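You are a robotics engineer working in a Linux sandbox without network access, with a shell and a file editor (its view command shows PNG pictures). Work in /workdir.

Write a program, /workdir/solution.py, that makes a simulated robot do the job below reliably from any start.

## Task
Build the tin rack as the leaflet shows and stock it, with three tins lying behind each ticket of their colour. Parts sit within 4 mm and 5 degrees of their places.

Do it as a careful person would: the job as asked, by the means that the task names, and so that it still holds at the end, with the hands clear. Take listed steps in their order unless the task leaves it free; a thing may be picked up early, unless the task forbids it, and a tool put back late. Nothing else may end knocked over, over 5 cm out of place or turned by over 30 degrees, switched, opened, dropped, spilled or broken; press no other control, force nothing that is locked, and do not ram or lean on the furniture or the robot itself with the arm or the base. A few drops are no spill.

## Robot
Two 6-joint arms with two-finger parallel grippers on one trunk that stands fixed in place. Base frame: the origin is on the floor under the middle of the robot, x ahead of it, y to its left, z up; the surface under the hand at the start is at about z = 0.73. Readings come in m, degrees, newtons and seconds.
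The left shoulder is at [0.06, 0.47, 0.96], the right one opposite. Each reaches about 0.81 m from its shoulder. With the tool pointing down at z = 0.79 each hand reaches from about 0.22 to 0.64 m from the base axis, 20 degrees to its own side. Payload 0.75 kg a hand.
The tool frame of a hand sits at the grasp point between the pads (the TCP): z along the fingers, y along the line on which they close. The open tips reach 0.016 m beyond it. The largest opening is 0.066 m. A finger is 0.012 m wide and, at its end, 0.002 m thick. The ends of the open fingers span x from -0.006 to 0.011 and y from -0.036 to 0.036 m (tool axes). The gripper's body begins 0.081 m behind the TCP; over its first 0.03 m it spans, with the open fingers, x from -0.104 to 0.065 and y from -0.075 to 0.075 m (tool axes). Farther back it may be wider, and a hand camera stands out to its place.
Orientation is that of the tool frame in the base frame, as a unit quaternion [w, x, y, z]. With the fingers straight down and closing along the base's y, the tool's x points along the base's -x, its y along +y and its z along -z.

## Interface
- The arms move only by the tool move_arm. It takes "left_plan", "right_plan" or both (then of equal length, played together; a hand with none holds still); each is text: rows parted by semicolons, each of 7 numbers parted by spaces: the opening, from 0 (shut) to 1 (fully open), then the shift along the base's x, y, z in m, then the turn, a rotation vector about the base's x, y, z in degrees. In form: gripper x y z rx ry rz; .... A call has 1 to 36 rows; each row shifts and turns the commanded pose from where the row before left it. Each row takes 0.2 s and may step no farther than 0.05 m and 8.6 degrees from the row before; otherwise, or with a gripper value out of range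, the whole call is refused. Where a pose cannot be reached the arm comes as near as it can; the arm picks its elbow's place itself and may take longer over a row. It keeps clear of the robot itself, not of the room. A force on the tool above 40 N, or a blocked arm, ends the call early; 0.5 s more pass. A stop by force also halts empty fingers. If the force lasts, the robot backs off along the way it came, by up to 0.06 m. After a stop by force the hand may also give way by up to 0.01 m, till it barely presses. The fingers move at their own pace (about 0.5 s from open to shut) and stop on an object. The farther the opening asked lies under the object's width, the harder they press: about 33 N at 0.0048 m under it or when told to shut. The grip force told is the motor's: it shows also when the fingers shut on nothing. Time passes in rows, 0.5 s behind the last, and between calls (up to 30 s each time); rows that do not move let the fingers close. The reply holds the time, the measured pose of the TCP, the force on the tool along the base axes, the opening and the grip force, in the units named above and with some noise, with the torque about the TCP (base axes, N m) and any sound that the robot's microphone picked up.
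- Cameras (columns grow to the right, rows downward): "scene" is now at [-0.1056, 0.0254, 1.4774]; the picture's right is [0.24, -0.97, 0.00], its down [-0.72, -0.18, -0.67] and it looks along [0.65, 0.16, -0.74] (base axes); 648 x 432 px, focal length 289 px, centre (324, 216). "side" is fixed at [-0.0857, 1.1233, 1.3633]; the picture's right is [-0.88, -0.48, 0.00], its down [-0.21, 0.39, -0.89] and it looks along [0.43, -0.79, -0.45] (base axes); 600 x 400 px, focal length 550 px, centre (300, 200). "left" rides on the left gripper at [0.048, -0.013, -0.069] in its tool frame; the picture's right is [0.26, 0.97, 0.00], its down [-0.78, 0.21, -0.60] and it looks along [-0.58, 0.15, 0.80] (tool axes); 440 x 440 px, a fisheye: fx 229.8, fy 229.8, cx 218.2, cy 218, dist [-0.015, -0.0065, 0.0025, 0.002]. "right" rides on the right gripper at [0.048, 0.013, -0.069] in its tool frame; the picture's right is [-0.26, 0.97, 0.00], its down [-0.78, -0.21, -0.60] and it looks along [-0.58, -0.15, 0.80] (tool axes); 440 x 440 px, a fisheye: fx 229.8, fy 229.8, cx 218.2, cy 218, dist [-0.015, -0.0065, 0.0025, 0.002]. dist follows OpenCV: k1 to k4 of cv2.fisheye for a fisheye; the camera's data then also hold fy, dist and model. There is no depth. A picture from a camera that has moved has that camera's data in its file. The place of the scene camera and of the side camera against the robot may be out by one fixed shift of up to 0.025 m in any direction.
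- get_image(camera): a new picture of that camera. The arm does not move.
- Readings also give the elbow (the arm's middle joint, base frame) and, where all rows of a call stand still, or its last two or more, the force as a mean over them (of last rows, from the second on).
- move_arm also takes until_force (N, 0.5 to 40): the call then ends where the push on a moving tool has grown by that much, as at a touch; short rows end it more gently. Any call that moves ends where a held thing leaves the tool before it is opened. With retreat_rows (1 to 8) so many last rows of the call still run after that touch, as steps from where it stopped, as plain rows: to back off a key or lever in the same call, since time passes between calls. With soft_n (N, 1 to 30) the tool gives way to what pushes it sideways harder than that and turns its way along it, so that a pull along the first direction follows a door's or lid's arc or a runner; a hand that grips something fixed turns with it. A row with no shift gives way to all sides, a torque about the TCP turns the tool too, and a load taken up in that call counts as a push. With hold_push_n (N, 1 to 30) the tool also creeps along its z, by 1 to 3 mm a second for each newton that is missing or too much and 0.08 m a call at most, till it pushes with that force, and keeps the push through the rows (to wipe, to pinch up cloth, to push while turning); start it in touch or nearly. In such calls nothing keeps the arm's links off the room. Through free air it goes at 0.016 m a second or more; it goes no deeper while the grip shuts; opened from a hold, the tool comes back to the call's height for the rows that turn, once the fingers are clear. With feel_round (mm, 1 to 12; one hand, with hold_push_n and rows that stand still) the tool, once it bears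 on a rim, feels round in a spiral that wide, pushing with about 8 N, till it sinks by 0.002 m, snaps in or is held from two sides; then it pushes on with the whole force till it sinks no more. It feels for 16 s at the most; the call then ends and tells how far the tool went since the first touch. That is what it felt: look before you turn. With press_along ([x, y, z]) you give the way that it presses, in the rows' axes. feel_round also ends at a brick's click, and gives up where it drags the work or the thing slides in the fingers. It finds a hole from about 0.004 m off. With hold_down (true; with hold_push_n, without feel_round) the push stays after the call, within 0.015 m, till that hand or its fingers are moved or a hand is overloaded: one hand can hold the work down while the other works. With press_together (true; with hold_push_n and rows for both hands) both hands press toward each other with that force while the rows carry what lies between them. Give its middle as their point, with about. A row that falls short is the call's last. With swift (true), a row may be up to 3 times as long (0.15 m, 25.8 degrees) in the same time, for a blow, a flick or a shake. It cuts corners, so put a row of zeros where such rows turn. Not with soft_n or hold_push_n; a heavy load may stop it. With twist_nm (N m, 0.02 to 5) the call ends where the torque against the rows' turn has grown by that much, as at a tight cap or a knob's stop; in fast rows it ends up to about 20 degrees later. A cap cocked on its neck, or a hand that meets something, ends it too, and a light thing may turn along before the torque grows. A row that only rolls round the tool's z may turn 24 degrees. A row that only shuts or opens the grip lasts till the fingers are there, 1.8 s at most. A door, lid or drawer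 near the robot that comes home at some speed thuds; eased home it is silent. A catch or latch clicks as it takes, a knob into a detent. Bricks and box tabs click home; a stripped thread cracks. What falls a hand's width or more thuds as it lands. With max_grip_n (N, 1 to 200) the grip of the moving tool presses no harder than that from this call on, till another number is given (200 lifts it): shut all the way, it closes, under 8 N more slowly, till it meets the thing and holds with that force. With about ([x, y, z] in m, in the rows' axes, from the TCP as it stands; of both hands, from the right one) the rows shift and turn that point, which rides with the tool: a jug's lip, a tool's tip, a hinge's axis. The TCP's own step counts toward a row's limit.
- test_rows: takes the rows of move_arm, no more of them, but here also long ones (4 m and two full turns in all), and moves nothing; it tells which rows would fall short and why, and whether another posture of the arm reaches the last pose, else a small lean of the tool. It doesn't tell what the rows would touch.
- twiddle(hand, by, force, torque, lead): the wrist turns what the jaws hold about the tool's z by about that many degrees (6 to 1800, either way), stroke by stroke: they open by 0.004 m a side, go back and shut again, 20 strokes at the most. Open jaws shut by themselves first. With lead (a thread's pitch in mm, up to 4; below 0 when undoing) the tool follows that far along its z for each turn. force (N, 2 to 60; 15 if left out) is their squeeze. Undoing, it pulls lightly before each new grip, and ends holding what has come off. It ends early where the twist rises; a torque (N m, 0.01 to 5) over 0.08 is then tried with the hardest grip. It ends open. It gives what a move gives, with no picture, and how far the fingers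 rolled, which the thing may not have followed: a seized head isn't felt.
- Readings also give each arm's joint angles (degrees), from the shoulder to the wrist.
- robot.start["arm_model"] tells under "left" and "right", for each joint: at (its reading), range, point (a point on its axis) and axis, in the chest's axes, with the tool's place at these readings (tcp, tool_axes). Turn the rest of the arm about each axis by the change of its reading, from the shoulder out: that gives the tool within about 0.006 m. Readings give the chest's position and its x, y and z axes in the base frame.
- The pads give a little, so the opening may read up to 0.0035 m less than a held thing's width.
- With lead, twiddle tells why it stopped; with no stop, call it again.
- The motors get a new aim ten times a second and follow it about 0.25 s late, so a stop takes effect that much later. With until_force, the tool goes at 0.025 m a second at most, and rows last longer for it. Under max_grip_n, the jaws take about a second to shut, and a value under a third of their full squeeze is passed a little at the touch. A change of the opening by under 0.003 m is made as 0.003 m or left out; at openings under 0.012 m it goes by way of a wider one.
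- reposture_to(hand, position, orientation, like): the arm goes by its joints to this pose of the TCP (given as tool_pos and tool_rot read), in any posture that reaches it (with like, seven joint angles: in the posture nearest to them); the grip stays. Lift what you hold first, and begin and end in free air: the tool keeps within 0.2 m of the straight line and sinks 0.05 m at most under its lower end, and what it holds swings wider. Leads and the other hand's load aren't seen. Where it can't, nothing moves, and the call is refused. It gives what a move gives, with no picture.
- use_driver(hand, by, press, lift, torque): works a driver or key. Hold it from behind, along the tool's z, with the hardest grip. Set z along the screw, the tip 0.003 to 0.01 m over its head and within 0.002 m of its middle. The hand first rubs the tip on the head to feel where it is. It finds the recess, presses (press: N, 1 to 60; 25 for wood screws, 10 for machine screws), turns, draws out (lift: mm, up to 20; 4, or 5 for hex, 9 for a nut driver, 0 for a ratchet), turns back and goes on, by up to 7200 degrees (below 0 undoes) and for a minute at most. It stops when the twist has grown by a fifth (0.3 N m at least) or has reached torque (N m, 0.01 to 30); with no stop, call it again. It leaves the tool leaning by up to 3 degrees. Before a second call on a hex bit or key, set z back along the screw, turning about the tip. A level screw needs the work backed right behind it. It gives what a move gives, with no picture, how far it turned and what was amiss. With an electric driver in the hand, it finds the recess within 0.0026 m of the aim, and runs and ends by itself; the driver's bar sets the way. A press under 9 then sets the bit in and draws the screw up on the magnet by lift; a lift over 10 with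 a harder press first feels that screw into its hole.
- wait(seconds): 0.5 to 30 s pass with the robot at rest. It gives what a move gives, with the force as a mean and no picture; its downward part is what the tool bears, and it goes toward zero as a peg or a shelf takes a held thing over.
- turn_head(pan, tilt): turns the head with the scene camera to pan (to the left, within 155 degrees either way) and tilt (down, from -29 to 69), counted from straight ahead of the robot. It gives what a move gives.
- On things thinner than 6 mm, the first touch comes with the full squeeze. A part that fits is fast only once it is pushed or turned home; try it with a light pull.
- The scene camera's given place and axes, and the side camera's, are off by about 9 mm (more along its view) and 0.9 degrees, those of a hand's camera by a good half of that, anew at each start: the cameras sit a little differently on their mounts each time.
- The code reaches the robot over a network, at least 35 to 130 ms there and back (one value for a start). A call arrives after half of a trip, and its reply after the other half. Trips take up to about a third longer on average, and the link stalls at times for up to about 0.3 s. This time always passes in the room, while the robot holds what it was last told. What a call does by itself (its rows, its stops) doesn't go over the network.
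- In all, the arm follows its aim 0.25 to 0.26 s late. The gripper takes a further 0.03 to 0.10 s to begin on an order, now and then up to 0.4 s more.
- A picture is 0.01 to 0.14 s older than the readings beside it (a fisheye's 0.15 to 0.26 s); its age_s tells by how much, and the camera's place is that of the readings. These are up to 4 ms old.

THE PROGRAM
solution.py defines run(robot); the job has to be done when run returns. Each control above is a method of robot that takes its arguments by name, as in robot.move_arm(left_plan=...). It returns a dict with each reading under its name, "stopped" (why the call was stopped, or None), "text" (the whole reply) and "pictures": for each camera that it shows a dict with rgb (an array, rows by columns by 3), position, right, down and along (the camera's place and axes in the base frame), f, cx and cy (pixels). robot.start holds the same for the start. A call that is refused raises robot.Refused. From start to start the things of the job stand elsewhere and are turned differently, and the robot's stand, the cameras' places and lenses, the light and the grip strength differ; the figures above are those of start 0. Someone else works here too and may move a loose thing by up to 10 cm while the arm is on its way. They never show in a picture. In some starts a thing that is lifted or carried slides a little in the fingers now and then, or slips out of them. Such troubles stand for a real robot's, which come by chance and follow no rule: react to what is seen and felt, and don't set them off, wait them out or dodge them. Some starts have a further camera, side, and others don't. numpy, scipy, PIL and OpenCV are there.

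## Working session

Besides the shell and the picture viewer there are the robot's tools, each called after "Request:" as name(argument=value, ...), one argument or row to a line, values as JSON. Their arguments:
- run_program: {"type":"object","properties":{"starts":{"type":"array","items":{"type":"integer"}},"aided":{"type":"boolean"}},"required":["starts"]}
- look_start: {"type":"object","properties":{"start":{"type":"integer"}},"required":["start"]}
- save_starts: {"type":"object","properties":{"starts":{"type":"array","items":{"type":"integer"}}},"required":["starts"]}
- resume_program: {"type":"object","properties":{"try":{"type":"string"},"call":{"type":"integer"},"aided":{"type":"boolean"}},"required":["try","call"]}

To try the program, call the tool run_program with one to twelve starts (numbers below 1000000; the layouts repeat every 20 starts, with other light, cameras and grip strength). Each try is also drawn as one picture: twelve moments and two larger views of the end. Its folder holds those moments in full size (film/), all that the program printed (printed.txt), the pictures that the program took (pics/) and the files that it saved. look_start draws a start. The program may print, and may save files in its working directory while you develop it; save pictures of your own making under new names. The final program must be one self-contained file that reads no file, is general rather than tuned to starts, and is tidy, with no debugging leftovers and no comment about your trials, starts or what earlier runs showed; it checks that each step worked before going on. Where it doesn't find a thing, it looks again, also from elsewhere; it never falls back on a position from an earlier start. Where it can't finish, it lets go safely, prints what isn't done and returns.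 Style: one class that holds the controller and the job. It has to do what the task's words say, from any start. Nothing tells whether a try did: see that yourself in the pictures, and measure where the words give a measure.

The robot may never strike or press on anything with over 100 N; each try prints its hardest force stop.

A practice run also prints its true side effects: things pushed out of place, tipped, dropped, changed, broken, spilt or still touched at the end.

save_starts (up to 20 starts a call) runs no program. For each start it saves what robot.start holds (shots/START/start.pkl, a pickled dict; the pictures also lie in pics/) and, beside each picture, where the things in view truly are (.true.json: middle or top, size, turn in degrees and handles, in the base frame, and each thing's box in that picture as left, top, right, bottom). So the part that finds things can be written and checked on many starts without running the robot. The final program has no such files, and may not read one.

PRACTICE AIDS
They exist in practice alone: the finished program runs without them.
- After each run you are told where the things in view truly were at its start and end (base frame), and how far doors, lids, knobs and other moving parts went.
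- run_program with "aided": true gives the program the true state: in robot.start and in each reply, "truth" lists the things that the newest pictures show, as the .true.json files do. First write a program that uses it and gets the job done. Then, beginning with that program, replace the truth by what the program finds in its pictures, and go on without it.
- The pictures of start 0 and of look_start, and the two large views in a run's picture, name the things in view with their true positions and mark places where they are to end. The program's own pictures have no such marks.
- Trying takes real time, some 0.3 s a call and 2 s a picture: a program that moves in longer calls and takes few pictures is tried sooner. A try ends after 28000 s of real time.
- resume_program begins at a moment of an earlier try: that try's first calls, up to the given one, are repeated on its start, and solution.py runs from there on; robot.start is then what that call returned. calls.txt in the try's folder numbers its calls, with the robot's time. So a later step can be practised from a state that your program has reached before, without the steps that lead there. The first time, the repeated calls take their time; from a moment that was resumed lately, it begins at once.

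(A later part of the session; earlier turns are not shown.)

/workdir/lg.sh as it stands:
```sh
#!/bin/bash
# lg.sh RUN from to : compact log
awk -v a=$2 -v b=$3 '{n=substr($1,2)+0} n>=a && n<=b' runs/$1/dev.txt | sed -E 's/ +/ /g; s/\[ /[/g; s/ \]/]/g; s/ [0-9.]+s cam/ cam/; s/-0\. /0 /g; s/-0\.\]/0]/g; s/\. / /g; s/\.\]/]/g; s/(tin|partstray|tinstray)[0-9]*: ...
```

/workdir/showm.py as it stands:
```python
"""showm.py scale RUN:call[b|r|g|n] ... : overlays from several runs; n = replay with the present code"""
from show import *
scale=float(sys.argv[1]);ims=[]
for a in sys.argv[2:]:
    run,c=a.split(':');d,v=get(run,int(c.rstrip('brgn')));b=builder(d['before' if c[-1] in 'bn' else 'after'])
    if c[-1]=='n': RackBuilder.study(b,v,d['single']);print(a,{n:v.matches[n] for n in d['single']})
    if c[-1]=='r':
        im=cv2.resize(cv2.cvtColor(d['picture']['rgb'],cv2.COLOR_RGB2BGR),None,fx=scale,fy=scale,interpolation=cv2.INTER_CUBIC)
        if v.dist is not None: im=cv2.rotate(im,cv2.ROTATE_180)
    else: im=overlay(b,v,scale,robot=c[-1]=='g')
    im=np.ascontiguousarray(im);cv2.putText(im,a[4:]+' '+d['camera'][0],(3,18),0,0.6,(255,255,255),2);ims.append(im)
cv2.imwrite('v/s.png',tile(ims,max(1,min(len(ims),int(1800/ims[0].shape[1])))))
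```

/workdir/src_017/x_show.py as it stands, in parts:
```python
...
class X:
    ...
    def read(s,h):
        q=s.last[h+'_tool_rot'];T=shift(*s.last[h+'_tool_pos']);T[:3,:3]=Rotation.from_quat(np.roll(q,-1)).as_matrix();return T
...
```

```bash
cd /workdir; ./lg.sh 019_start412 84 175 200
```

```text
[84 177] look left cam [-0.1 0.1 -0.5][0 -0.1 0] divider8:55/1.00 divider 8[0 0 0][0 0 0] 
[85 179] l move [575 429 805] err [-0.7 0.8 -1.2] [0 0 0] F [0.7 0.3 2.8] gap 21.8 
[86 180] shut 5.2
[86 180] took gap 5.2 force 31 u14.0 y0.0 z49.5 p-0.0
[87 182] l touch [575 429 849] err [-0.4 -0.4 0.1] [0 -0.1 0] F [1.9 0 -3.2] gap 5.2 
[88 183] l touch [574 430 854] err [0.7 -1 1.6] [-0.2 -0.3 0] F [10.1 -1.8 -2.8] gap 5.2 
[88 183] DROP divider 8 [574.9 446.8 794.8][0.2 -0.5 -90.2]
[90 185] shut 0.0
[90 185] LOST divider 8
[91 187] l move [571 430 894] err [-1.9 -0.1 -0.8] [-0.1 -0.1 0] F [0.2 -0.6 -3.4] gap 0.0 
[91 187] MARK search divider 8
[92 191] l move [520 447 945] err [0.1 -1.7 -1.2] [-0.2 0 0] F [0.2 -0.3 2.3] gap 65.9 
[93 191] look left cam [0 0.1 0][0.2 0.1 -0.1] base:64/0.98 
[93 191] best fit 10/1 5/1 4/1 1/0 [635.6 436.6 792.7][18.6 -47.3 -83.4]
[94 224] l move [525 374 993] err [-0.5 0.8 -4.4] [0.4 0.6 -0.2] F [1.3 0.7 -3.4] gap 65.9 
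[95 224] look left cam [0 0.1 0][0 0 0] 
[95 224] best fit 2/1 -6/0 -7/0 -14/1 [636 408.1 762.2][9.7 -25.6 -89.6]
[96 260] l move [569 488 972] err [1.2 -0.9 -0.4] [0 0 0.2] F [-8.1 -2.4 -0.5] gap 65.9 
[97 260] look left cam [-0.1 0.7 0.1][0.2 0.1 0] base:85/0.93 
[97 260] best fit 8/2 5/2 -9/0 -18/0 [572.4 448.6 748.2][-2.9 4.5 -90.5]
[97 260] FOUND divider 8 moved [1.2 1.2 -46.2][1.3 4.4 -0.3] at [574.5 448.7 748.9][-2.5 4.3 -90.7]
[97 260] TAKE left divider 8 u15.0 y0.0 z51.6 p0.0 roll 0
[98 293] l move [580 430 864] err [-0.7 0.4 -0.6] [0.2 0.1 0] F [-10.4 1.5 1] gap 21.5 
[99 293] look left cam [-0.6 0.1 -0.9][0 0 0.1] divider8:78/0.54 divider 8[0.1 1.3 -0.9][0 -0.1 0.1] 
[99 293] MISSED gap 21.5 force 0 
[99 293] MARK search divider 8
[100 297] l move [526 449 949] err [1.8 0.1 2.4] [-0.3 -0.3 -0.2] F [8.9 -1.1 0.1] gap 65.9 
[101 297] look left cam [0 -0.1 0.2][0.1 0.1 -0.1] base:62/0.95 
[101 297] best fit 5/1 4/1 1/0 0/0 [574.9 448.3 746.5][-2.5 4.5 -90.1]
[102 331] l move [492 375 959] err [0.9 0.7 2.2] [-0.3 -0.2 0.2] F [8.7 -2.6 -1] gap 65.9 
[103 331] look left cam [-0.2 -0.2 -0.1][0 0 0.1] 
[103 331] best fit 14/1 0/0 0/0 -0/0 [574.6 448.3 746.8][-2.9 3 -90.5]
[104 366] l move [518 518 956] err [0.2 -1 -1.5] [0.1 0 -0.2] F [-4.2 -2 -0.1] gap 65.9 
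[105 366] look left cam [-0.2 0.6 -0.4][0.1 0 -0.1] 
[105 366] best fit 2/2 0/0 -1/0 -2/0 [573.9 448.4 748.6][-2.1 3.7 -89.9]
[106 400] l move [523 449 945] err [0.2 1.5 -1.4] [0.2 0 0.1] F [-0.6 0.7 -1.3] gap 65.9 
[107 400] look left cam [0.2 -0.2 -0.1][0.1 0 0] base:64/0.97 
[107 400] best fit 7/1 5/1 2/1 1/0 [572.6 445.3 751.5][0.2 7.5 -87.5]
[108 434] l move [488 371 963] err [-0.8 1.4 2.3] [-0.2 -0.1 0] F [8.4 -1.7 -1.5] gap 65.9 
[109 434] look left cam [-0.2 -0.1 -0.2][0 0 0] 
[109 434] best fit 18/2 9/1 -0/0 -0/1 [573.1 445.5 749.5][-0.9 5.5 -88.6]
[109 434] FOUND divider 8 moved [-2 -2.8 2.3][2.2 -0.4 1.8] at [573.7 445.9 750.2][-0.6 5.5 -88.7]
[109 434] TAKE left divider 8 u-25.0 y0.0 z43.8 p15.0f roll 0
[110 467] l move [576 479 858] err [-1.8 0.5 -0.2] [-0.2 0.3 0.3] F [-8.7 -2.1 1.6] gap 22.2 
[111 467] look left cam [-0.5 0 -0.3][0.1 -0.1 0] divider8:56/0.91 divider 8[3.8 -2.8 -0.6][-0.3 0.1 -3.1] 
[112 470] l move [576 469 803] err [0.4 -0.7 -0.9] [0 -0.1 -0.2] F [1.9 1 1.9] gap 22.2 
[113 471] shut 5.2
[113 471] took gap 5.2 force 31 u-23.6 y0.0 z42.7 p15.2f
[114 473] l touch [574 469 837] err [-2.7 0.4 -10] [0.1 0.7 -0.1] F [4.8 -0.4 -11.7] gap 5.6 
[115 473] look left cam [0 0 0][0 0 0] divider9:63/0.35 divider10:61/0.31 divider8:62/0.60 divider 8[-0.3 1.6 -24.1][1.2 -5.6 0.9] 
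[115 473] PLACE left divider 8 u-16.7 y0.1 z68.8 p9.7f
[117 486] l move [487 259 867] err [-1.5 -6.7 2.4] [-0.1 -0.5 -0.5] F [0.2 -1.8 3.7] gap 5.2 off [-1 -6.9 42.7][-0.2 -0.6 -0.5]
[118 486] look left cam [0 -0.3 -0.2][0 0.1 0] base:119/0.39 ticket7:29/0.00 divider8:67/0.06 off [-1.2 -7.1 42.6][-0.2 -0.5 -0.4]
[118 486] INHAND divider 8 u-16.7 y0.1 z68.8 p9.7f -> u-13.4 y0.3 z51.1 p12.5f
[118 486] PLACE left divider 8 u-13.4 y0.3 z51.1 p12.5f
[119 494] l move [496 263 859] err [4.3 -2.9 12.5] [-0.8 -1.5 -0.2] F [-2.8 0.6 15] gap 5.2 off [5.8 -3.9 53][-0.8 -1.5 -0.2]
[120 494] look left cam [-0.1 -0.3 0.1][0 0 0] base:108/0.33 ticket7:29/0.03 divider8:58/0.93 divider 8[3.9 -0.2 2.5][-0.1 -2.9 -0.3] off [9.5 -4.3 55.7][-0.9 -4.4 -0.5]
[121 500] r move [419 157 896] err [0.7 0 -0.9] [-0.1 0.1 0.1] F [-5.9 -14.6 0.3] gap 65.9 
[122 502] l move [499 261 848] err [7.8 -5.1 23.7] [-1.2 -2.5 -0.1] F [-8.9 3 25.3] gap 5.2 off [10.1 -6.7 44.5][-1.3 -2.5 -0.1]
[123 502] look right cam [0.2 -0.3 0.4][-0.1 0.1 0] base:191/0.81 divider8:111/0.88 divider 8[4.6 0.1 9.4][-0.2 -6.6 0.1] off [14.3 -6.4 54.2][-1.5 -9.1 0.1]
[124 502] look left cam [-0.1 0 -0.1][0 0 0] base:105/0.31 ticket7:30/0.00 divider8:54/0.96 divider 8[0.3 0.1 0.1][0.1 -0.1 -0.1] off [14.3 -6.4 54.3][-1.5 -9.2 0]
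[125 506] l touch [505 260 831] err [16 -6.9 30.1] [-2.1 -4.2 -0.2] F [-0.1 0.1 27.4] gap 5.2 off [15.3 -7.2 34.3][-1.7 -3.2 -0.2]
[126 506] look right cam [0.1 0 0][0 0 0] base:182/0.81 divider8:101/0.83 divider 8[1.3 0 19.8][-0.2 -5.3 0.1] off [15.3 -6.7 54.2][-2.1 -8.5 -0.1]
[127 506] look left cam [0.1 0 -0.3][0.1 0 0] base:55/0.16 ticket7:36/0.00 divider8:42/0.74 divider 8[-0.8 0 4.4][-0.1 -2.9 0] off [14 -6.4 58.1][-2.1 -11.3 0]
[130 519] l touch [511 260 818] err [18.8 -8 38.9] [-2.4 -4.7 -0.3] F [-3.5 1.7 3.9] gap 5.2 FAILED off [16.5 -6.7 43][-2.1 -3.8 -0.3]
[131 519] look right cam [0 0 0][0 0 0] base:191/0.86 divider8:91/0.90 divider 8[-0.2 0 11.6][-0.1 1.9 -0.1] off [15.6 -6.7 54.7][-2.3 -1.9 -0.5]
[132 519] look left cam [-0.1 0.1 0][0 0 0] base:50/0.06 ticket7:41/0.00 divider8:40/0.82 divider 8[2.3 -0.1 0.6][-0.1 -2.1 -0.1] off [17.8 -6.7 55.4][-2.4 -4 -0.5]
[133 527] TEXT stopped in row 26 (left hand): the force on the tool passed its limit at 40 N (the readings are from after the stop); the commanded pose is now the measured one []
[134 528] l touch [513 260 820] err [23.5 -9.2 53.1] [-2.5 -5.7 0.2] F [-0.9 0.6 5.3] gap 5.2 FAILED off [19.8 -6.6 57.6][-2.3 -4.8 0.2]
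[135 528] look right cam [0.1 0 0.1][0 0 0] base:193/0.83 divider8:86/0.91 divider 8[-1.5 0 0.1][-0.1 2 -0.1] base[0.3 -0.2 0][0 0 -0.1] off [17.6 -6.5 57.6][-2.4 -2.8 0.1]
[136 528] look left cam [0 0.1 0.1][0 0 0] base:50/0.04 divider8:40/0.85 divider 8[0.1 0 -0.1][0 0 0] off [17.7 -6.5 57.5][-2.4 -2.9 0.1]
[137 535] TEXT stopped in row 26 (left hand): the force on the tool passed its limit at 42 N (the readings are from after the stop); the commanded pose is now the measured one []
[138 536] l touch [514 259 819] err [24.6 -10.7 52.9] [-2.5 -5.6 0] F [-0.6 1 5.7] gap 5.2 FAILED off [20.3 -7.3 57.3][-2.3 -4.7 0]
[139 536] look right cam [0 0 0.1][0 0 0] base:193/0.84 divider8:84/0.93 divider 8[-0.2 0 0][-0.1 0.8 0] off [19.9 -7.2 57.3][-2.4 -3.8 0]
[140 536] look left cam [-0.1 0 0.1][0 0 0] base:48/0.04 divider8:40/0.88 divider 8[0 0 -0.2][0 0.1 0] off [19.9 -7.2 57.2][-2.4 -3.8 0]
[141 538] l touch [519 257 815] err [4.5 -2.2 22.6] [-0.6 -1.2 -0.1] F [-14.3 5.5 27] gap 5.2 off [24.7 -9.7 53][-3.1 -4.9 0]
[142 545] r move [363 -520 1025] err [3.4 0.2 4.9] [0.2 -0.1 -0.2] F [6.8 0.5 1.3] gap 65.9 
[143 550] l move [331 -44 890] err [-0.1 1.1 -0.3] [-0.2 0 0.1] F [3.8 -9.5 -3.4] gap 5.2 
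[144 550] look left cam [0.6 -0.4 1.1][-0.1 -0.1 0.3] base:72/0.97 divider8:44/0.84 divider 8[-2.7 0.1 -4.6][0.1 5.1 0.1] 
[144 550] TAKE right divider 8 u55.0 y0.0 z59.5 p-45.0f roll 0
[145 557] r move [351 -53 1031] err [0.4 0.1 3.1] [-0.2 0 -0.1] F [-4.7 -6 -2.6] gap 22.2 
[146 557] look right cam [-0.4 1.7 0][-0.1 0.4 0.1] base:172/0.89 divider8:103/0.84 divider 8[0 0 -0.1][0.1 0.2 0] base[0.3 0.1 0][0 0 0] 
[147 560] r move [350 -52 983] err [1 1.7 4.6] [0.1 -0.1 0.3] F [8.3 9.9 2.4] gap 22.2 
[148 561] shut 5.2
[148 561] took gap 5.2 force 31 u58.3 y0.0 z62.5 p-45.0f
[150 564] l move [300 -23 927] err [1 1.7 1.1] [0.1 -0.1 0] F [2.4 -6.9 -2] gap 21.8 
[151 564] look left cam [0.2 0 0.4][-0.1 0.1 0] base:78/0.79 divider8:67/0.85 divider 8[0 0 0.2][0 0.1 0] 
[152 569] r move [447 -51 988] err [1.9 0.1 6] [0.3 -0.3 0.4] F [-0.7 -0.7 1.9] gap 5.2 
[153 569] look right cam [-0.3 0.2 -0.3][-0.1 0 0] base:57/0.89 divider8:160/0.78 divider 8[-8.7 0.1 7.4][-0.2 8 -0.2] 
[153 569] TAKE left divider 8 u15.0 y0.0 z51.6 p15.0f roll 0
[154 572] l move [383 -10 985] err [-0.8 0.4 -2.2] [0.2 0.2 -0.2] F [-5.5 8.3 -1.8] gap 21.8 
[155 572] look left cam [0 0 0.2][0.1 0.1 0.2] base:35/0.83 divider8:33/0.76 divider 8[-1.9 0 6.1][0 2.3 0.1] 
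[156 575] l move [415 -20 957] err [-0.4 1 0.1] [0.2 0 -0.3] F [-4.9 9 -0.8] gap 21.8 
[157 576] shut 5.2
[157 576] took gap 5.2 force 31 u15.0 y0.0 z52.2 p15.2f
[159 578] r move [449 -67 1037] err [3.3 -1.7 3.1] [-0.3 0.4 -0.5] F [2.5 1.5 -2.2] gap 21.8 
[160 578] look right cam [0 0.1 -0.1][0 0.1 0] base:107/0.89 divider8:103/0.81 divider 8[0.4 0.1 -3.6][0.3 -1.1 0.3] 
[160 578] PLACE left divider 8 u15.7 y0.1 z55.5 p14.1f
[161 583] l move [530 263 867] err [7.7 -3.1 17.3] [-1 -2.1 0] F [-1.3 -1.1 17.5] gap 5.2 off [9.7 -4.6 56.7][-1.1 -2.1 -0.1]
[162 583] look left cam [-1 -0.1 -0.3][0 0.1 -0.2] base:89/0.38 divider8:71/0.90 divider 8[-2.8 0 0][0 2.6 0] off [5.6 -4.4 56.4][-1.1 0.5 -0.3]
[163 589] r move [421 156 900] err [1.7 -0.4 4.5] [0.4 0.1 0] F [-6.1 -13.9 0.3] gap 65.9 
[164 591] l move [532 260 860] err [9.8 -5.8 29.3] [-1.5 -3.5 -0.5] F [-6.1 1.7 26.9] gap 5.2 off [13.6 -7.9 48.8][-1.6 -3.5 -0.5]
[165 591] look right cam [-0.1 -0.2 0.8][-0.1 0.1 0] base:182/0.85 divider8:122/0.91 divider 8[-2.7 0.2 3.4][0 2 0] off [10.6 -7.3 52.3][-1.6 -1.4 -0.6]
[166 591] look left cam [-0.2 0 -0.1][-0.1 0 -0.1] base:79/0.28 divider8:68/0.79 divider 8[0.3 0.2 1.5][0.2 -0.2 0.1] off [10.6 -7.2 53.6][-1.4 -1.7 -0.5]
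[167 594] l touch [539 260 843] err [19.1 -7.1 34] [-1.8 -5.1 -0.5] F [-5.7 3.9 26] gap 5.2 off [20.1 -7.4 36.4][-1.5 -4.2 -0.5]
[168 594] look right cam [0.1 0 0][0 0 0] base:164/0.85 divider8:109/0.82 divider 8[-4.7 0.2 16.9][-0.1 3.4 -0.2] off [13.7 -7.6 53][-1.6 -0.8 -0.8]
[169 594] look left cam [0.2 0.1 -0.5][0.1 0.1 0] base:62/0.31 divider8:60/0.18 divider 8[0.1 0 0.3][0 0 -0.1] base[0 -0.1 0][0 0 0] off [13.9 -7.2 52.8][-1.6 -0.8 -0.8]
[170 597] l touch [547 257 842] err [7.9 -3.3 22.2] [-1 -2.8 -0.8] F [-7.6 3.6 22.6] gap 5.2 off [24 -11.4 51.6][-2.6 -3.5 -1.5]
[170 597] PLACE left divider 8 u19.2 y-0.3 z35.9 p21.8f
[171 599] l move [533 266 845] err [7.8 0.4 15] [-0.8 -2 0] F [3.9 0.1 5] gap 5.2 off [9.5 -0.4 54.5][-0.9 -2 0]
[172 599] look left cam [0 0.4 0][0 0 0.1] base:54/0.22 divider8:60/0.97 divider 8[-2.7 -0.3 1.4][-0.2 3.4 -0.2] off [6.7 -0.4 55.9][-1.1 1.3 -0.1]
[173 601] r move [421 157 898] err [0.5 0 2] [0.3 0.2 -0.1] F [-6.1 -14.8 0.9] gap 65.9 
[174 603] l move [540 264 838] err [14.4 -1.8 28.2] [-1.1 -3.5 0.1] F [-4.1 3.2 25.5] gap 5.2 off [17.2 -3.1 47.5][-1.2 -3.5 0.1]
[175 603] look right cam [0 0.3 0][0 0 0] base:159/0.82 divider8:93/0.90 divider 8[-1.2 0.2 4.8][0 3.1 -0.1] off [15.6 -2.7 52.6][-1.2 -0.4 0]
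```

```bash
cd /workdir; grep -n "DROP\|MARK\|FOUND\|DONE\|CHECK\|final" runs/019_start402/dev.txt | cut -c1-170 | tail -50
```

```text
23:[23 52] MARK slide
30:[29 64] MARK search base
38:[34 85] FOUND base moved [-8.3 -4.6 -0.1][-0.   0.  -0.1] at [501.2 128.3 729.7][-0.1  0.  -0.6]
55:[50 129] MARK bring ramp 2 to y=81
77:[69 160] DONE ramp 2 [-0.  0.  0.][0. 0. 0.] 32s
78:[69 160] MARK bring ramp 3 to y=0
101:[89 199] DONE ramp 3 [ 0.  0. -0.][0. 0. 0.] 38s
102:[89 199] MARK bring ramp 4 to y=-81
125:[110 240] DONE ramp 4 [ 0. -0.  0.][0. 0. 0.] 42s
126:[110 240] MARK bring divider 8 to y=40
154:[136 290] DONE divider 8 [0. 0. 0.][0. 0. 0.] 49s
155:[136 290] MARK bring divider 9 to y=121
177:[155 318] DONE divider 9 [-0.  0. -0.][0. 0. 0.] 28s
178:[155 318] MARK bring divider 22 to y=-121
214:[188 384] DONE divider 22 [ 0. -0. -0.][0. 0. 0.] 66s
215:[188 384] MARK bring divider 10 to y=-40
224:[194 396] DROP divider 10 [651.2 445.1 796.8][  0.1   0.2 -90.1]
228:[197 399] MARK search divider 10
235:[201 437] FOUND divider 10 moved [  2.    4.1 -55.2][-0.   0.2 -0.1] at [652.9 449.  743.6][ -0.    0.1 -89.9]
257:[221 503] DONE divider 10 [ 0. -0. -0.][0. 0. 0.] 120s
258:[221 503] MARK bring header 21 to y=0
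263:[223 510] MARK search header 21
273:[229 584] FOUND header 21 moved [-1.6  0.9  2.5][0.4 0.  0.3] at [ 590.7 -166.5  737.1][  0.1   0.6 -92.1]
282:[235 625] DROP header 21 [ 589.4 -168.6  795.7][ -0.6   0.3 -92.3]
286:[238 629] MARK search header 21
293:[242 667] FOUND header 21 moved [ -0.3  -2.  -44.8][ 2.5 73.2 -0.9] at [ 589.2 -169.7  752.4][-56.7  58.4 -79. ]
328:[273 754] DONE header 21 [-0. -0. -0.][0. 0. 0.] 251s
329:[273 754] MARK bring ticket 5 to y=-81
352:[293 791] DONE ticket 5 [ 0. -0. -0.][-0. -0.  0.] 37s
353:[293 791] MARK bring ticket 7 to y=0
364:[300 805] DROP ticket 7 [459.2 222.9 859.7][  0.6   1.7 -40.2]
368:[303 809] MARK search ticket 7
375:[307 824] FOUND ticket 7 moved [ -51.8   19.1 -110.1][35.1 -8.1 41. ] at [406.7 242.3 750.1][34.9  5.9  2.5]
397:[326 866] DONE ticket 7 [ 0.  0. -0.][ 0. -0.  0.] 75s
398:[326 866] MARK bring ticket 6 to y=81
420:[345 895] DONE ticket 6 [-0.  0. -0.][0. 0. 0.] 29s
421:[345 895] MARK check
432:[355 920] CHECK True []
433:[355 920]   final ramp 2 [-0.7  0.1  0.5][ 0.2  0.2 -0.2]
434:[355 920]   final ramp 3 [-0.2  0.2  0.9][0.2 0.3 0.1]
435:[355 920]   final ramp 4 [-0.2  0.2  1.2][ 0.2  0.4 -0.3]
436:[355 920]   final divider 8 [-0.7  0.3 -0.4][-0.1  0.2 -0. ]
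437:[355 920]   final divider 9 [-0.6  0.4 -0.4][0.1 0.2 0. ]
438:[355 920]   final divider 22 [-0.5  0.1 -0.6][-0.   0.2 -0.2]
439:[355 920]   final divider 10 [-0.7 -0.1 -0.2][ 0.   0.1 -0.1]
440:[355 920]   final header 21 [-1.3 -0.1 -0.6][-0.   0.4 -0.1]
441:[355 920]   final ticket 5 [0.2 0.1 0.2][-0.   0.   0.1]
442:[355 920]   final ticket 7 [ 0.4 -0.1  0.2][0.  0.2 0.1]
443:[355 920]   final ticket 6 [-0.2  0.6  0. ][-0.2  0.  -0.1]
445:[356 926] MARK end
```

```bash
cd /workdir; export OMP_NUM_THREADS=1 OPENBLAS_NUM_THREADS=1; python showm.py 1 019_start412:111r 019_start412:115r 019_start412:118r 019_start412:123r 019_start412:126r 019_start412:146r; cp v/s.png v/s1.png; ./lg.sh 019_start402 303 356 200; ls runs/019_start402/film runs/019_start402/*.png
```

```text
[303 809] l move [460 222 939] err [-0.5 0.4 -0.2] [0.2 0.1 0.1] F [0.9 -1.1 -3.4] gap 0.0 
[303 809] MARK search ticket 7
[304 811] l move [421 246 919] err [1.8 0.8 0.6] [-0.1 -0.1 0] F [6 -3.1 -1.4] gap 65.8 
[305 811] look left cam [-0.3 0.2 0][-0.1 0 -0.1] base:97/0.98 
[305 811] best fit 4/1 -2/0 -2/0 -3/0 [415.6 219.6 762.4][-7.3 -14.9 4.4]
[306 824] l move [362 227 886] err [0.1 -0.4 0.6] [-0.2 0.2 -0.1] F [5 -4.8 -1.7] gap 65.8 
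[307 824] look left cam [0.1 -0.1 0.2][-0.1 0.1 0.1] base:59/0.73 
[307 824] best fit 6/2 -4/0 -5/0 -6/0 [405.5 243.1 749.6][35 6.1 2.5]
[307 824] FOUND ticket 7 moved [-51.8 19.1 -110.1][35.1 -8.1 41] at [406.7 242.3 750.1][34.9 5.9 2.5]
[307 824] TAKE left ticket 7 u0.0 y0.0 z30.0 p30.0 roll -10
[308 839] l move [398 212 834] err [-0.8 1.2 -0.4] [0 0 0] F [-4.2 5.1 0.9] gap 18.4 
[309 839] look left cam [-0.4 0.2 0.1][0 0.1 0] base:25/0.84 ticket7:50/0.80 ticket 7[0.1 -1.2 -0.3][-1.6 -0.5 1.6] 
[310 842] l move [408 221 784] err [0 -0.2 0.1] [-0.1 0.2 -0.3] F [-1.5 -1.8 3.8] gap 18.4 
[311 842] shut 1.0
[311 842] took gap 1.0 force 33 u1.1 y0.0 z30.2 p30.1
[312 844] l touch [409 224 819] err [-0.4 0.2 -1.2] [0.2 0.2 -0.2] F [-0.1 -0.5 -4.8] gap 0.8 
[313 844] look left cam [0.3 0 -0.2][0 0 0] ticket7:42/0.93 ticket 7[1.3 -0.3 0.4][-0.5 -0.1 0.4] 
[313 844] PLACE left ticket 7 u-0.1 y0.1 z29.8 p30.0
[314 852] l move [364 125 862] err [-0.4 -1 0.7] [0 -0.2 -0.4] F [-0.1 -0.4 3.1] gap 0.8 off [0 -0.8 44.7][-0.1 -0.3 -0.4]
[315 852] look left cam [-0.2 0 -0.1][0 -0.1 0] base:58/0.98 ramp4:48/0.38 ticket7:42/0.81 ticket 7[0.3 -0.1 -0.3][-0.1 -0.2 -0.2] off [-0.2 -1.1 44.5][-0.3 -0.3 -0.7]
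[316 855] r move [213 112 915] err [0.5 -0.1 -0.8] [-0.1 -0.1 -0.1] F [1 -17.1 -1.7] gap 65.9 
[317 856] l move [364 127 841] err [-0.4 1 -0.5] [0.4 0.4 0] F [-1.6 2 2.5] gap 0.8 off [-0.5 1.3 23.5][0.4 0.4 0]
[318 856] look right cam [0.1 -0.7 -0.8][-0.1 -0.1 0] base:140/0.91 ticket7:21/0.52 ticket 7[0.4 0.1 -1.3][-0.1 0.8 0] off [-0.5 0.8 22.1][1.2 0.4 0]
[319 856] look left cam [0 -0.1 0.1][0 0 0] base:54/1.00 ticket7:42/0.69 ticket 7[-0.1 0 -0.1][0 0 0.1] off [-0.5 0.9 22.1][1.3 0.4 0.1]
[320 860] l touch [363 129 828] err [1.7 0 1.4] [-0.1 -0.4 0.4] F [1.9 -1.1 2.8] gap 0.8 off [-1.2 3 8.5][0.5 0.3 0.3]
[321 862] l touch [364 127 821] err [3.1 -2.8 8.3] [-1 -0.8 0.1] F [-1 0.5 11.5] gap 0.8 off [0 -0.4 1.4][-0.3 -0.1 -0.1]
[322 863] l touch [364 126 821] err [0 -0.2 0.3] [0 0 0] F [1.3 -0.4 -0.4] gap 0.8 
[324 866] l move [362 139 872] err [-1.3 -0.3 -0.3] [0.2 0.1 -0.2] F [-0.1 -1.3 -4] gap 10.9 
[325 866] look right cam [0 0 -0.3][0 0 0] base:141/0.87 ticket7:15/0.73 ticket 7[-1.4 0.3 1.8][-0.2 0.3 0] off [0.2 1 3.2][0 0.1 -0.1]
[326 866] look left cam [0 -0.4 -0.4][0 -0.1 0] base:61/0.98 ramp4:38/0.39 ticket7:37/0.41 ticket 7[0 0.1 0][0 0 -0.3] off [0.3 1 3.2][0 0.1 -0.4]
[326 866] DONE ticket 7 [0 0 0][0 0 0] 75s
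[326 866] MARK bring ticket 6 to y=81
[326 866] TAKE left ticket 6 u0.0 y0.0 z30.0 p0.0 roll 0
[327 872] l move [446 325 830] err [0.9 -0.6 0.3] [0 0 0] F [0.3 -1.2 3.5] gap 17.8 
[328 872] look left cam [0.4 -0.7 -0.3][0 0 0.1] base:45/0.82 ticket6:24/0.96 
[329 875] l move [445 325 775] err [0.8 -0.3 0.4] [0.1 0.1 -0.2] F [0.7 0.4 2.6] gap 17.8 
[330 875] shut 0.8
[330 875] took gap 0.8 force 33 u0.8 y0.0 z30.2 p-0.1
[331 877] l touch [445 326 808] err [-0.8 0.2 -1.1] [0.1 0.2 0.1] F [0.6 0 -4.2] gap 0.8 
[332 877] look left cam [-0.1 0.1 -0.1][-0.1 0 0] base:44/0.64 ticket6:28/0.93 ticket 6[-0.3 -0.1 -0.1][-0.1 0.2 -0.1] 
[332 877] PLACE left ticket 6 u0.9 y0.1 z30.4 p0.2
[333 882] l move [361 200 862] err [-0.4 0 0.1] [-0.1 0 0] F [0.4 0.5 2.9] gap 0.8 off [-0.1 0.1 44.3][-0.1 0 0]
[334 882] look left cam [0.3 -0.2 -0.2][-0.1 -0.1 0] base:82/0.98 ticket6:28/0.96 ticket 6[0 0 0.1][0 0 -0.1] off [0.4 -0.3 44.4][-0.2 -0.1 -0.1]
[335 885] r move [221 141 916] err [-0.8 -0.7 0.2] [-0.3 -0.1 -0.3] F [0.3 11.5 -2.7] gap 65.9 
[336 886] l move [361 201 842] err [0.5 0.6 0.2] [0.2 -0.1 0.2] F [-0.1 1.5 2.8] gap 0.8 off [0.6 0.7 24.2][0.2 -0.1 0.2]
[337 886] look right cam [-0.3 -0.2 -0.3][0 0 0] base:142/0.92 ticket6:20/0.85 ticket 6[0.5 0 -0.8][0 -0.1 0] off [0.6 0.1 23.4][0.1 -0.1 0.2]
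[338 886] look left cam [0.1 0 -0.1][0 0 -0.1] base:78/0.96 ticket6:27/0.67 ticket 6[-0.1 0 0.1][0 -0.2 0] off [0.7 0.1 23.3][-0.1 -0.1 0.1]
[339 889] l touch [360 202 829] err [2 -1.1 3.6] [-0.5 -0.6 0] F [-0.2 -0.6 6.5] gap 0.8 off [-1.3 1.9 10.7][0.3 0.3 0]
[340 891] l touch [361 201 818] err [3.3 -2.1 6.6] [-0.6 -0.8 0] F [-3.1 2.8 12.4] gap 0.8 off [0 0.9 -0.3][0.1 0.1 0]
[341 892] l touch [361 201 818] err [0.1 -0.2 0.2] [0 0 0] F [0 0.4 1.3] gap 0.8 
[343 895] l move [361 201 872] err [0.2 -0.2 -1] [0.1 0.1 0.2] F [0.2 -0.1 -4.1] gap 10.9 
[344 895] look right cam [0 0.1 -0.1][0 0 0] base:142/0.92 ticket6:13/0.92 ticket 6[0.2 -0.2 0.1][0 -0.3 0.1] off [-0.2 0.7 -0.2][-0.2 0.1 0.1]
[345 895] look left cam [0.1 0.1 0.1][0 0 0] base:79/0.97 ticket6:15/0.73 ticket 6[-0.4 1.5 -0.5][-0.3 0 0] base[-0.1 0 0][0 0 0] off [1.2 1.1 -0.6][-0.2 0.4 0]
[345 895] DONE ticket 6 [0 0 0][0 0 0] 29s
[345 895] MARK check
[346 899] l move [404 208 877] err [-0.4 -0.9 0.5] [-0.1 0.1 0.2] F [5.8 -4.5 -1.5] gap 65.9 
[347 899] look left cam [-0.3 0 -0.1][-0.1 0 0.1] base:132/0.97 
[348 905] r move [361 -519 1021] err [-0.1 0.2 0.4] [-0.2 -0.2 0.1] F [6.1 -0.4 1.6] gap 65.9 
[349 909] l move [365 142 876] err [-0.9 0.4 -0.9] [0 0.1 0.1] F [-2.5 5.5 0] gap 65.9 
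[350 909] look left cam [0.2 0.9 -0.3][-0.1 0 -0.1] base:145/0.66 ticket7:35/0.23 base[0 0 0][0 0 0] 
[351 913] l move [359 519 1021] err [-0.7 -0.9 1.1] [0 0 -0.1] F [5 -0.4 0] gap 65.9 
[352 918] r move [404 49 878] err [0.5 -1.1 1] [-0.1 0 0] F [-6.2 -12.6 0.3] gap 65.9 
[353 918] look right cam [0.6 -0.2 0][-0.2 0 0] base:148/0.86 ticket5:37/0.19 
[354 920] r move [386 68 878] err [0.2 -0.7 0.3] [0 0.2 0.2] F [-7.2 -15.1 -0.9] gap 65.9 
[355 920] look right cam [0.1 -0.2 -0.3][0 -0.1 0] base:114/0.59 ticket7:34/0.15 tinstray:31/0.39 
[355 920] CHECK True []
[355 920] final ramp 2 [-0.7 0.1 0.5][0.2 0.2 -0.2]
[355 920] final ramp 3 [-0.2 0.2 0.9][0.2 0.3 0.1]
[355 920] final ramp 4 [-0.2 0.2 1.2][0.2 0.4 -0.3]
[355 920] final divider 8 [-0.7 0.3 -0.4][-0.1 0.2 0]
[355 920] final divider 9 [-0.6 0.4 -0.4][0.1 0.2 0]
[355 920] final divider 22 [-0.5 0.1 -0.6][0 0.2 -0.2]
[355 920] final divider 10 [-0.7 -0.1 -0.2][0 0.1 -0.1]
[355 920] final header 21 [-1.3 -0.1 -0.6][0 0.4 -0.1]
[355 920] final ticket 5 [0.2 0.1 0.2][0 0 0.1]
[355 920] final ticket 7 [0.4 -0.1 0.2][0 0.2 0.1]
[355 920] final ticket 6 [-0.2 0.6 0][-0.2 0 -0.1]
[356 926] r move [359 -519 1021] err [-0.6 0.5 0.5] [0.1 -0.1 0.1] F [7.7 -0.5 1] gap 65.9 
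[356 926] MARK end
runs/019_start402/film.png

runs/019_start402/film:
00_0s.png
01_24s.png
02_64s.png
03_108s.png
04_146s.png
05_189s.png
06_263s.png
07_330s.png
08_437s.png
09_585s.png
10_825s.png
11_926s.png
```

View /workdir/v/s1.png

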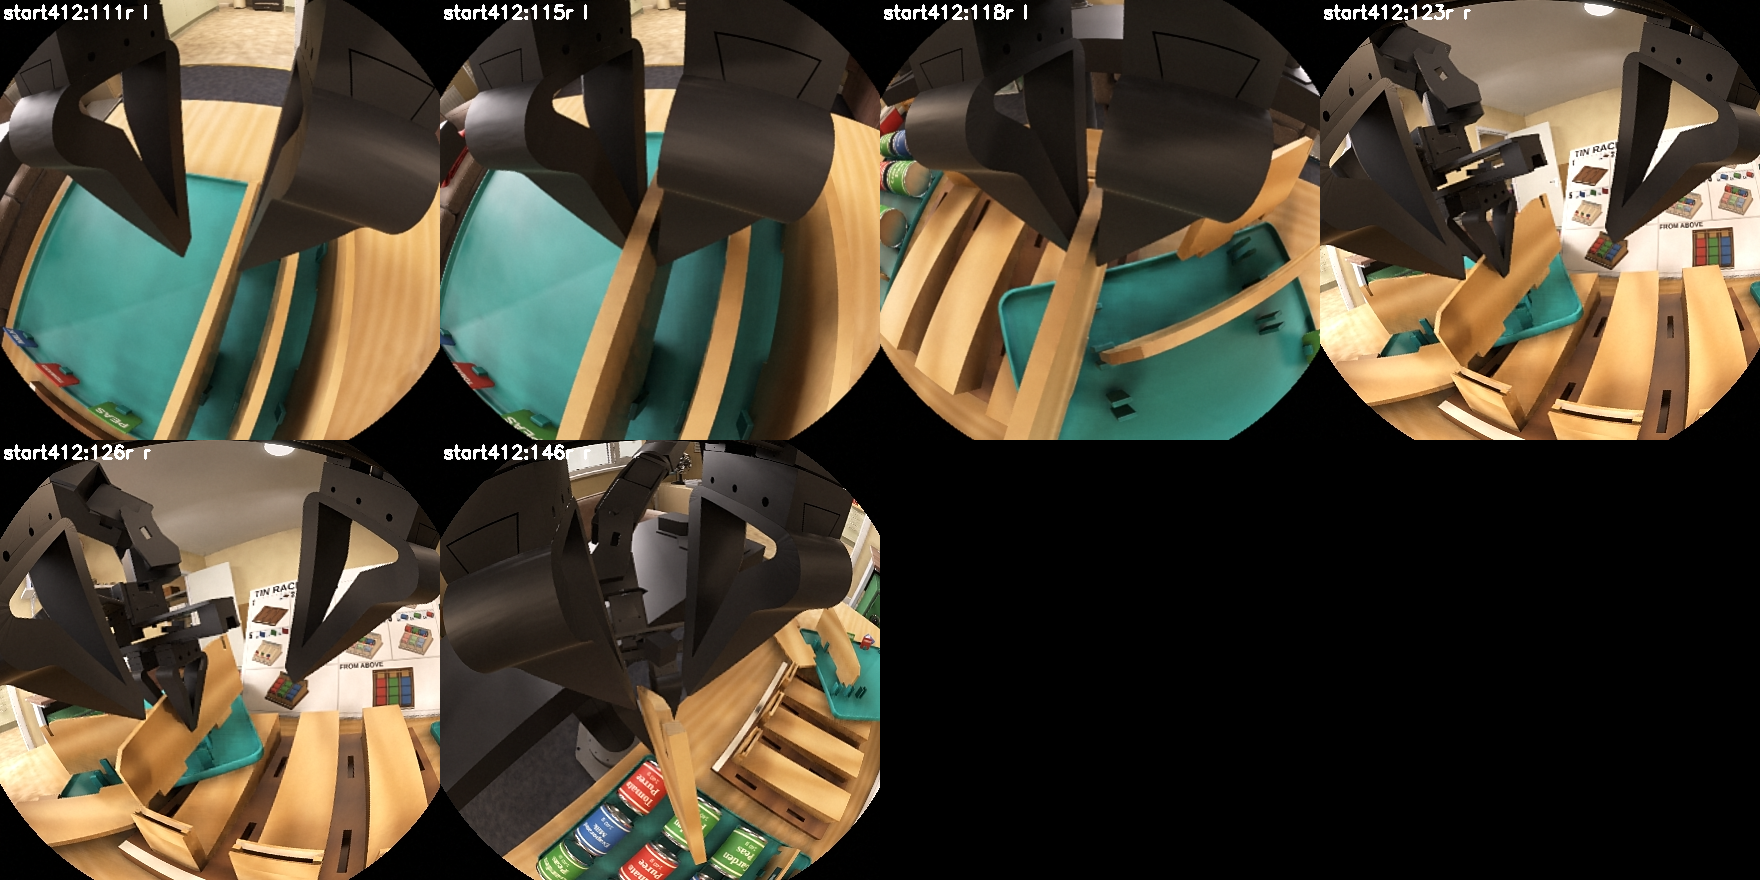

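```bash
cd /workdir; export OMP_NUM_THREADS=1 OPENBLAS_NUM_THREADS=1; python showm.py 1 019_start402:309r 019_start402:313r 019_start402:318r 019_start402:325r 019_start402:326r 019_start402:347r 019_start402:350r 019_start402:355r; cp v/s.png v/s1.png
```

```text
(no output)
```

View /workdir/v/s1.png

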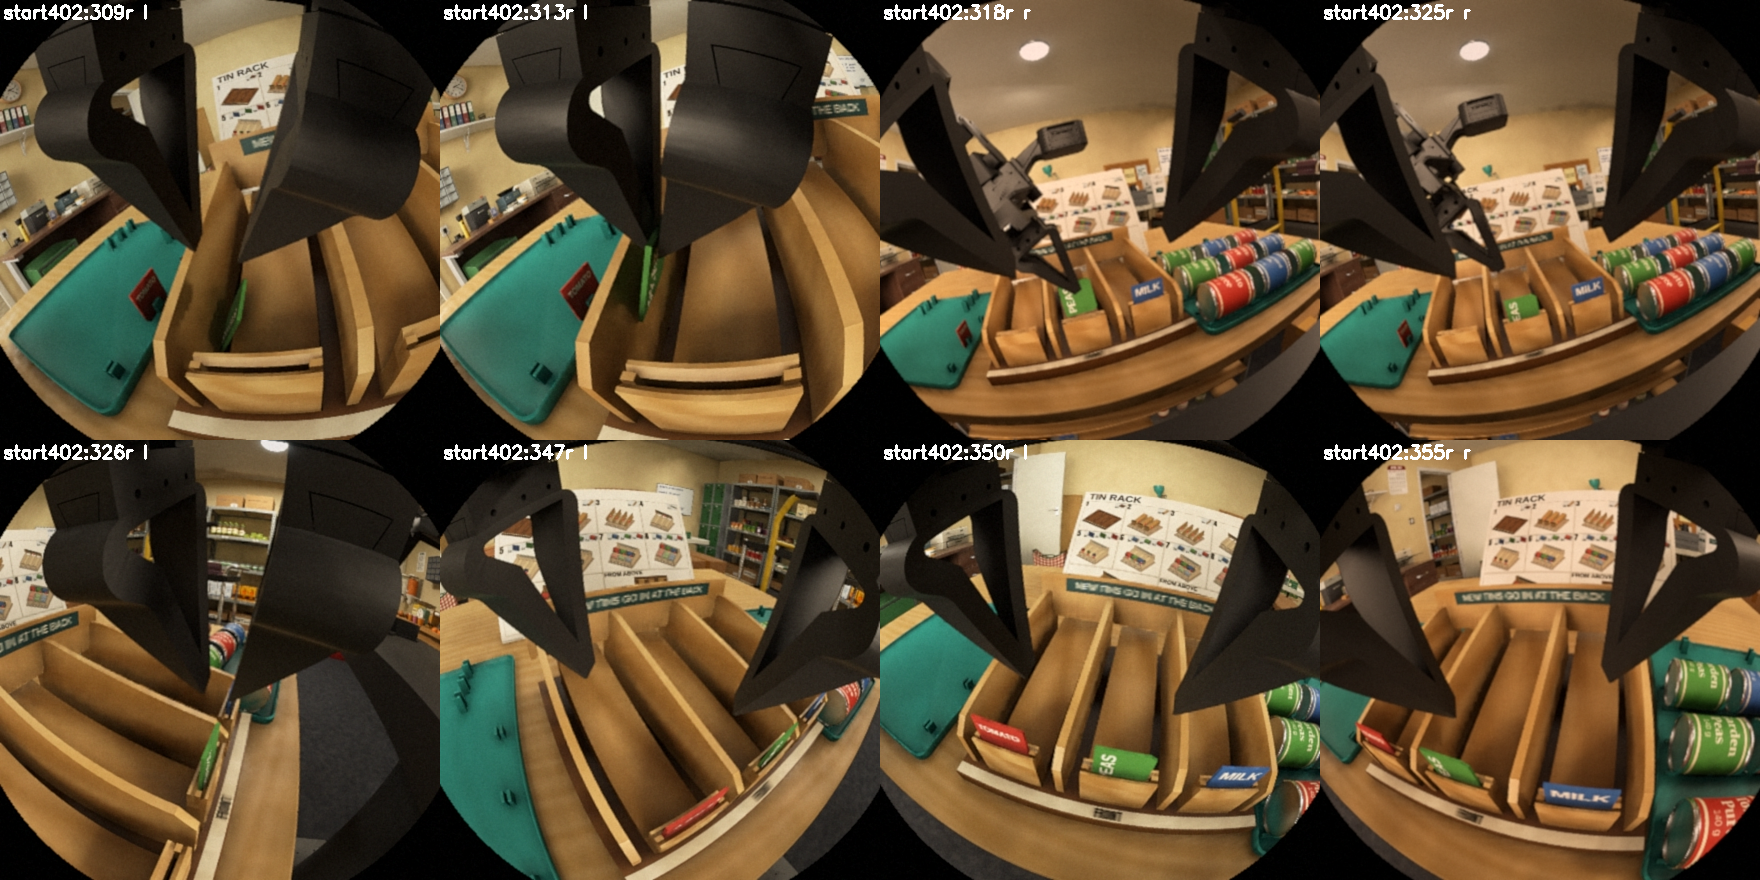

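```bash
cd /workdir; cat > a_lift.py <<'E'
import glob,re,collections
import numpy as np
rows=[]
for f in sorted(glob.glob('runs/01[2-9]_*/dev.txt')):
    L=open(f).read().split('\n')
    for i,l in enumerate(L):
        if '] took' in l and i+1<len(L) and ' touch ' in L[i+1]:
            t=[x for x in L[max(0,i-8):i] if 'TAKE' in x][-1].split()
            m=re.search(r'err \[(.*?)\] \[.*?\] F \[(.*?)\]',L[i+1])
            e=[float(x) for x in m.group(1).split()];F=[float(x) for x in m.group(2).split()]
            rows.append((t[4],e[2],F[2],f[5:-8],l.split()[0]))
for k in ('ramp','divider','header','ticket','tin'):
    r=sorted([x for x in rows if x[0]==k],key=lambda x:x[1])
    print(k,len(r),np.percentile([x[1] for x in r],[1,5,50,95]).round(1),[(x[1],x[2],x[3],x[4]) for x in r[:6]])
E
python a_lift.py; for f in runs/01[2-9]_*/dev.txt; do if grep -q "NOT FOUND" $f; then echo $f $(grep -o "\(NOT \)\?FOUND [a-z]* [a-z0-9]*" $f | tr ' ' '_' | tr '\n' ' '); fi; done; grep -n "misses\|searches\|setbacks" src/[1-9]*.py
```

```text
ramp 276 [-3.  -1.9 -0.7  0.6] [(-3.6, -5.7, '013_start67', '[94'), (-3.2, -6.4, '018_start307', '[94'), (-3.1, -7.5, '017_start216', '[43'), (-3.0, -7.0, '018_start307', '[73'), (-2.3, -7.2, '012_start49', '[73'), (-2.3, -7.1, '014_start76', '[62')]
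divider 326 [-8.7 -2.6 -0.8  1.5] [(-25.4, -0.6, '013_start87', '[202'), (-14.9, -3.2, '013_start67', '[198'), (-10.0, -11.7, '019_start412', '[113'), (-8.8, -3.1, '013_start67', '[292'), (-8.3, -4.9, '017_start218', '[133'), (-8.2, -2.4, '013_start107', '[228')]
header 84 [-3.3 -2.7 -1.2  1.3] [(-3.5, -5.6, '013_start63', '[183'), (-3.3, -5.3, '017_start219', '[184'), (-2.9, -6.3, '013_start75', '[198'), (-2.8, -5.1, '013_start87', '[279'), (-2.7, -4.2, '018_start308', '[178'), (-2.5, -5.8, '013_start73', '[177')]
ticket 221 [-2.4 -2.  -0.8  0.5] [(-3.1, -4.5, '014_start76', '[245'), (-2.9, -3.8, '014_start127', '[282'), (-2.4, -4.5, '012_start55', '[239'), (-2.2, -4.2, '012_start55', '[258'), (-2.2, -4.1, '016_start24', '[325'), (-2.2, -3.7, '018_start308', '[247')]
tin 530 [-3.5 -2.7 -1.2  0.2] [(-6.4, -3.2, '018_start311', '[423'), (-4.4, -5.7, '012_start48', '[288'), (-4.2, -1.6, '017_start208', '[287'), (-4.2, -1.8, '018_start310', '[370'), (-3.7, -2.9, '013_start70', '[369'), (-3.5, -6.2, '013_start71', '[446')]
runs/013_start107/dev.txt NOT_FOUND_base_moved
runs/016_start23/dev.txt FOUND_ramp_3 FOUND_ticket_6 NOT_FOUND_tin_17
runs/016_start25/dev.txt FOUND_ramp_2 FOUND_ticket_6 NOT_FOUND_tin_18
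runs/016_start32/dev.txt FOUND_ramp_3 NOT_FOUND_ramp_2
runs/016_start33/dev.txt FOUND_ramp_3 FOUND_divider_8 FOUND_ticket_6 FOUND_ticket_6 NOT_FOUND_tin_16
runs/017_start217/dev.txt FOUND_ramp_3 FOUND_tin_12 NOT_FOUND_tin_20
runs/017_start219/dev.txt FOUND_ramp_4 NOT_FOUND_tin_13
runs/019_start400/dev.txt FOUND_divider_9 FOUND_header_21 FOUND_header_21 FOUND_header_21 NOT_FOUND_header_21 FOUND_header_21 FOUND_header_21 FOUND_header_21
runs/019_start404/dev.txt FOUND_ramp_2 FOUND_ramp_4 NOT_FOUND_divider_10 NOT_FOUND_divider_10 NOT_FOUND_divider_10 NOT_FOUND_divider_10
runs/019_start410/dev.txt FOUND_divider_8 FOUND_header_21 FOUND_ticket_5 NOT_FOUND_ticket_5 FOUND_ticket_5 FOUND_ticket_5 FOUND_ticket_5 FOUND_ticket_5 FOUND_ticket_5 FOUND_ticket_5 FOUND_ticket_5 FOUND_ticket_5 NOT_FOUND_ticket_5 FOUND_tin_17 NOT_FOUND_ticket_5 FOUND_tin_16
runs/019_start412/dev.txt FOUND_divider_8 FOUND_divider_8 NOT_FOUND_parts_tray FOUND_divider_8 NOT_FOUND_parts_tray NOT_FOUND_parts_tray FOUND_divider_9 NOT_FOUND_parts_tray FOUND_divider_10 NOT_FOUND_parts_tray FOUND_divider_9 NOT_FOUND_parts_tray FOUND_divider_10 NOT_FOUND_parts_tray FOUND_divider_9 NOT_FOUND_parts_tray FOUND_divider_10
src/40_estimate.py:72:                                            origin=self.pose(name), doubtful=False, misses=0, searches=0, setbacks=0)
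src/50_look.py:176:            self.note_misses(root, matches)
src/50_look.py:185:    def note_misses(self, root, matches):
src/50_look.py:192:                thing.misses = thing.misses + 1 if share < 0.3 else 0
src/50_look.py:193:                thing.doubtful = thing.misses >= 2
src/65_find.py:165:        thing.searches += 1
src/65_find.py:186:                    thing.doubtful, thing.misses = False, 0
src/80_job.py:25:        if not seen or (strayed > 8 * MM and not (thing.searches or self.holder(name))):
src/80_job.py:93:        """Lifts a thing by the hand and the grasp that get it to its seat most easily; after misses, by others."""
src/80_job.py:101:        costs += self.random.random(costs.shape) * max(thing.searches - 1, 0)
src/80_job.py:311:            self.things[name].setbacks += 1
src/80_job.py:340:                if thing.doubtful and thing.searches < 3:
src/80_job.py:342:            setbacks = {name: thing.setbacks for name, thing in self.things.items() if thing.kind == kind
src/80_job.py:343:                        and name not in self.seated and colour in (None, self.colour(name)) and thing.setbacks < 3}
src/80_job.py:344:            if not setbacks:
src/80_job.py:346:            names, empty = [name for name in setbacks if setbacks[name] == min(setbacks.values())], self.empty(places)
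src/80_job.py:347:            placed = [(name, seat) for name in setbacks for seat in empty if self.sits(name, seat)]
```

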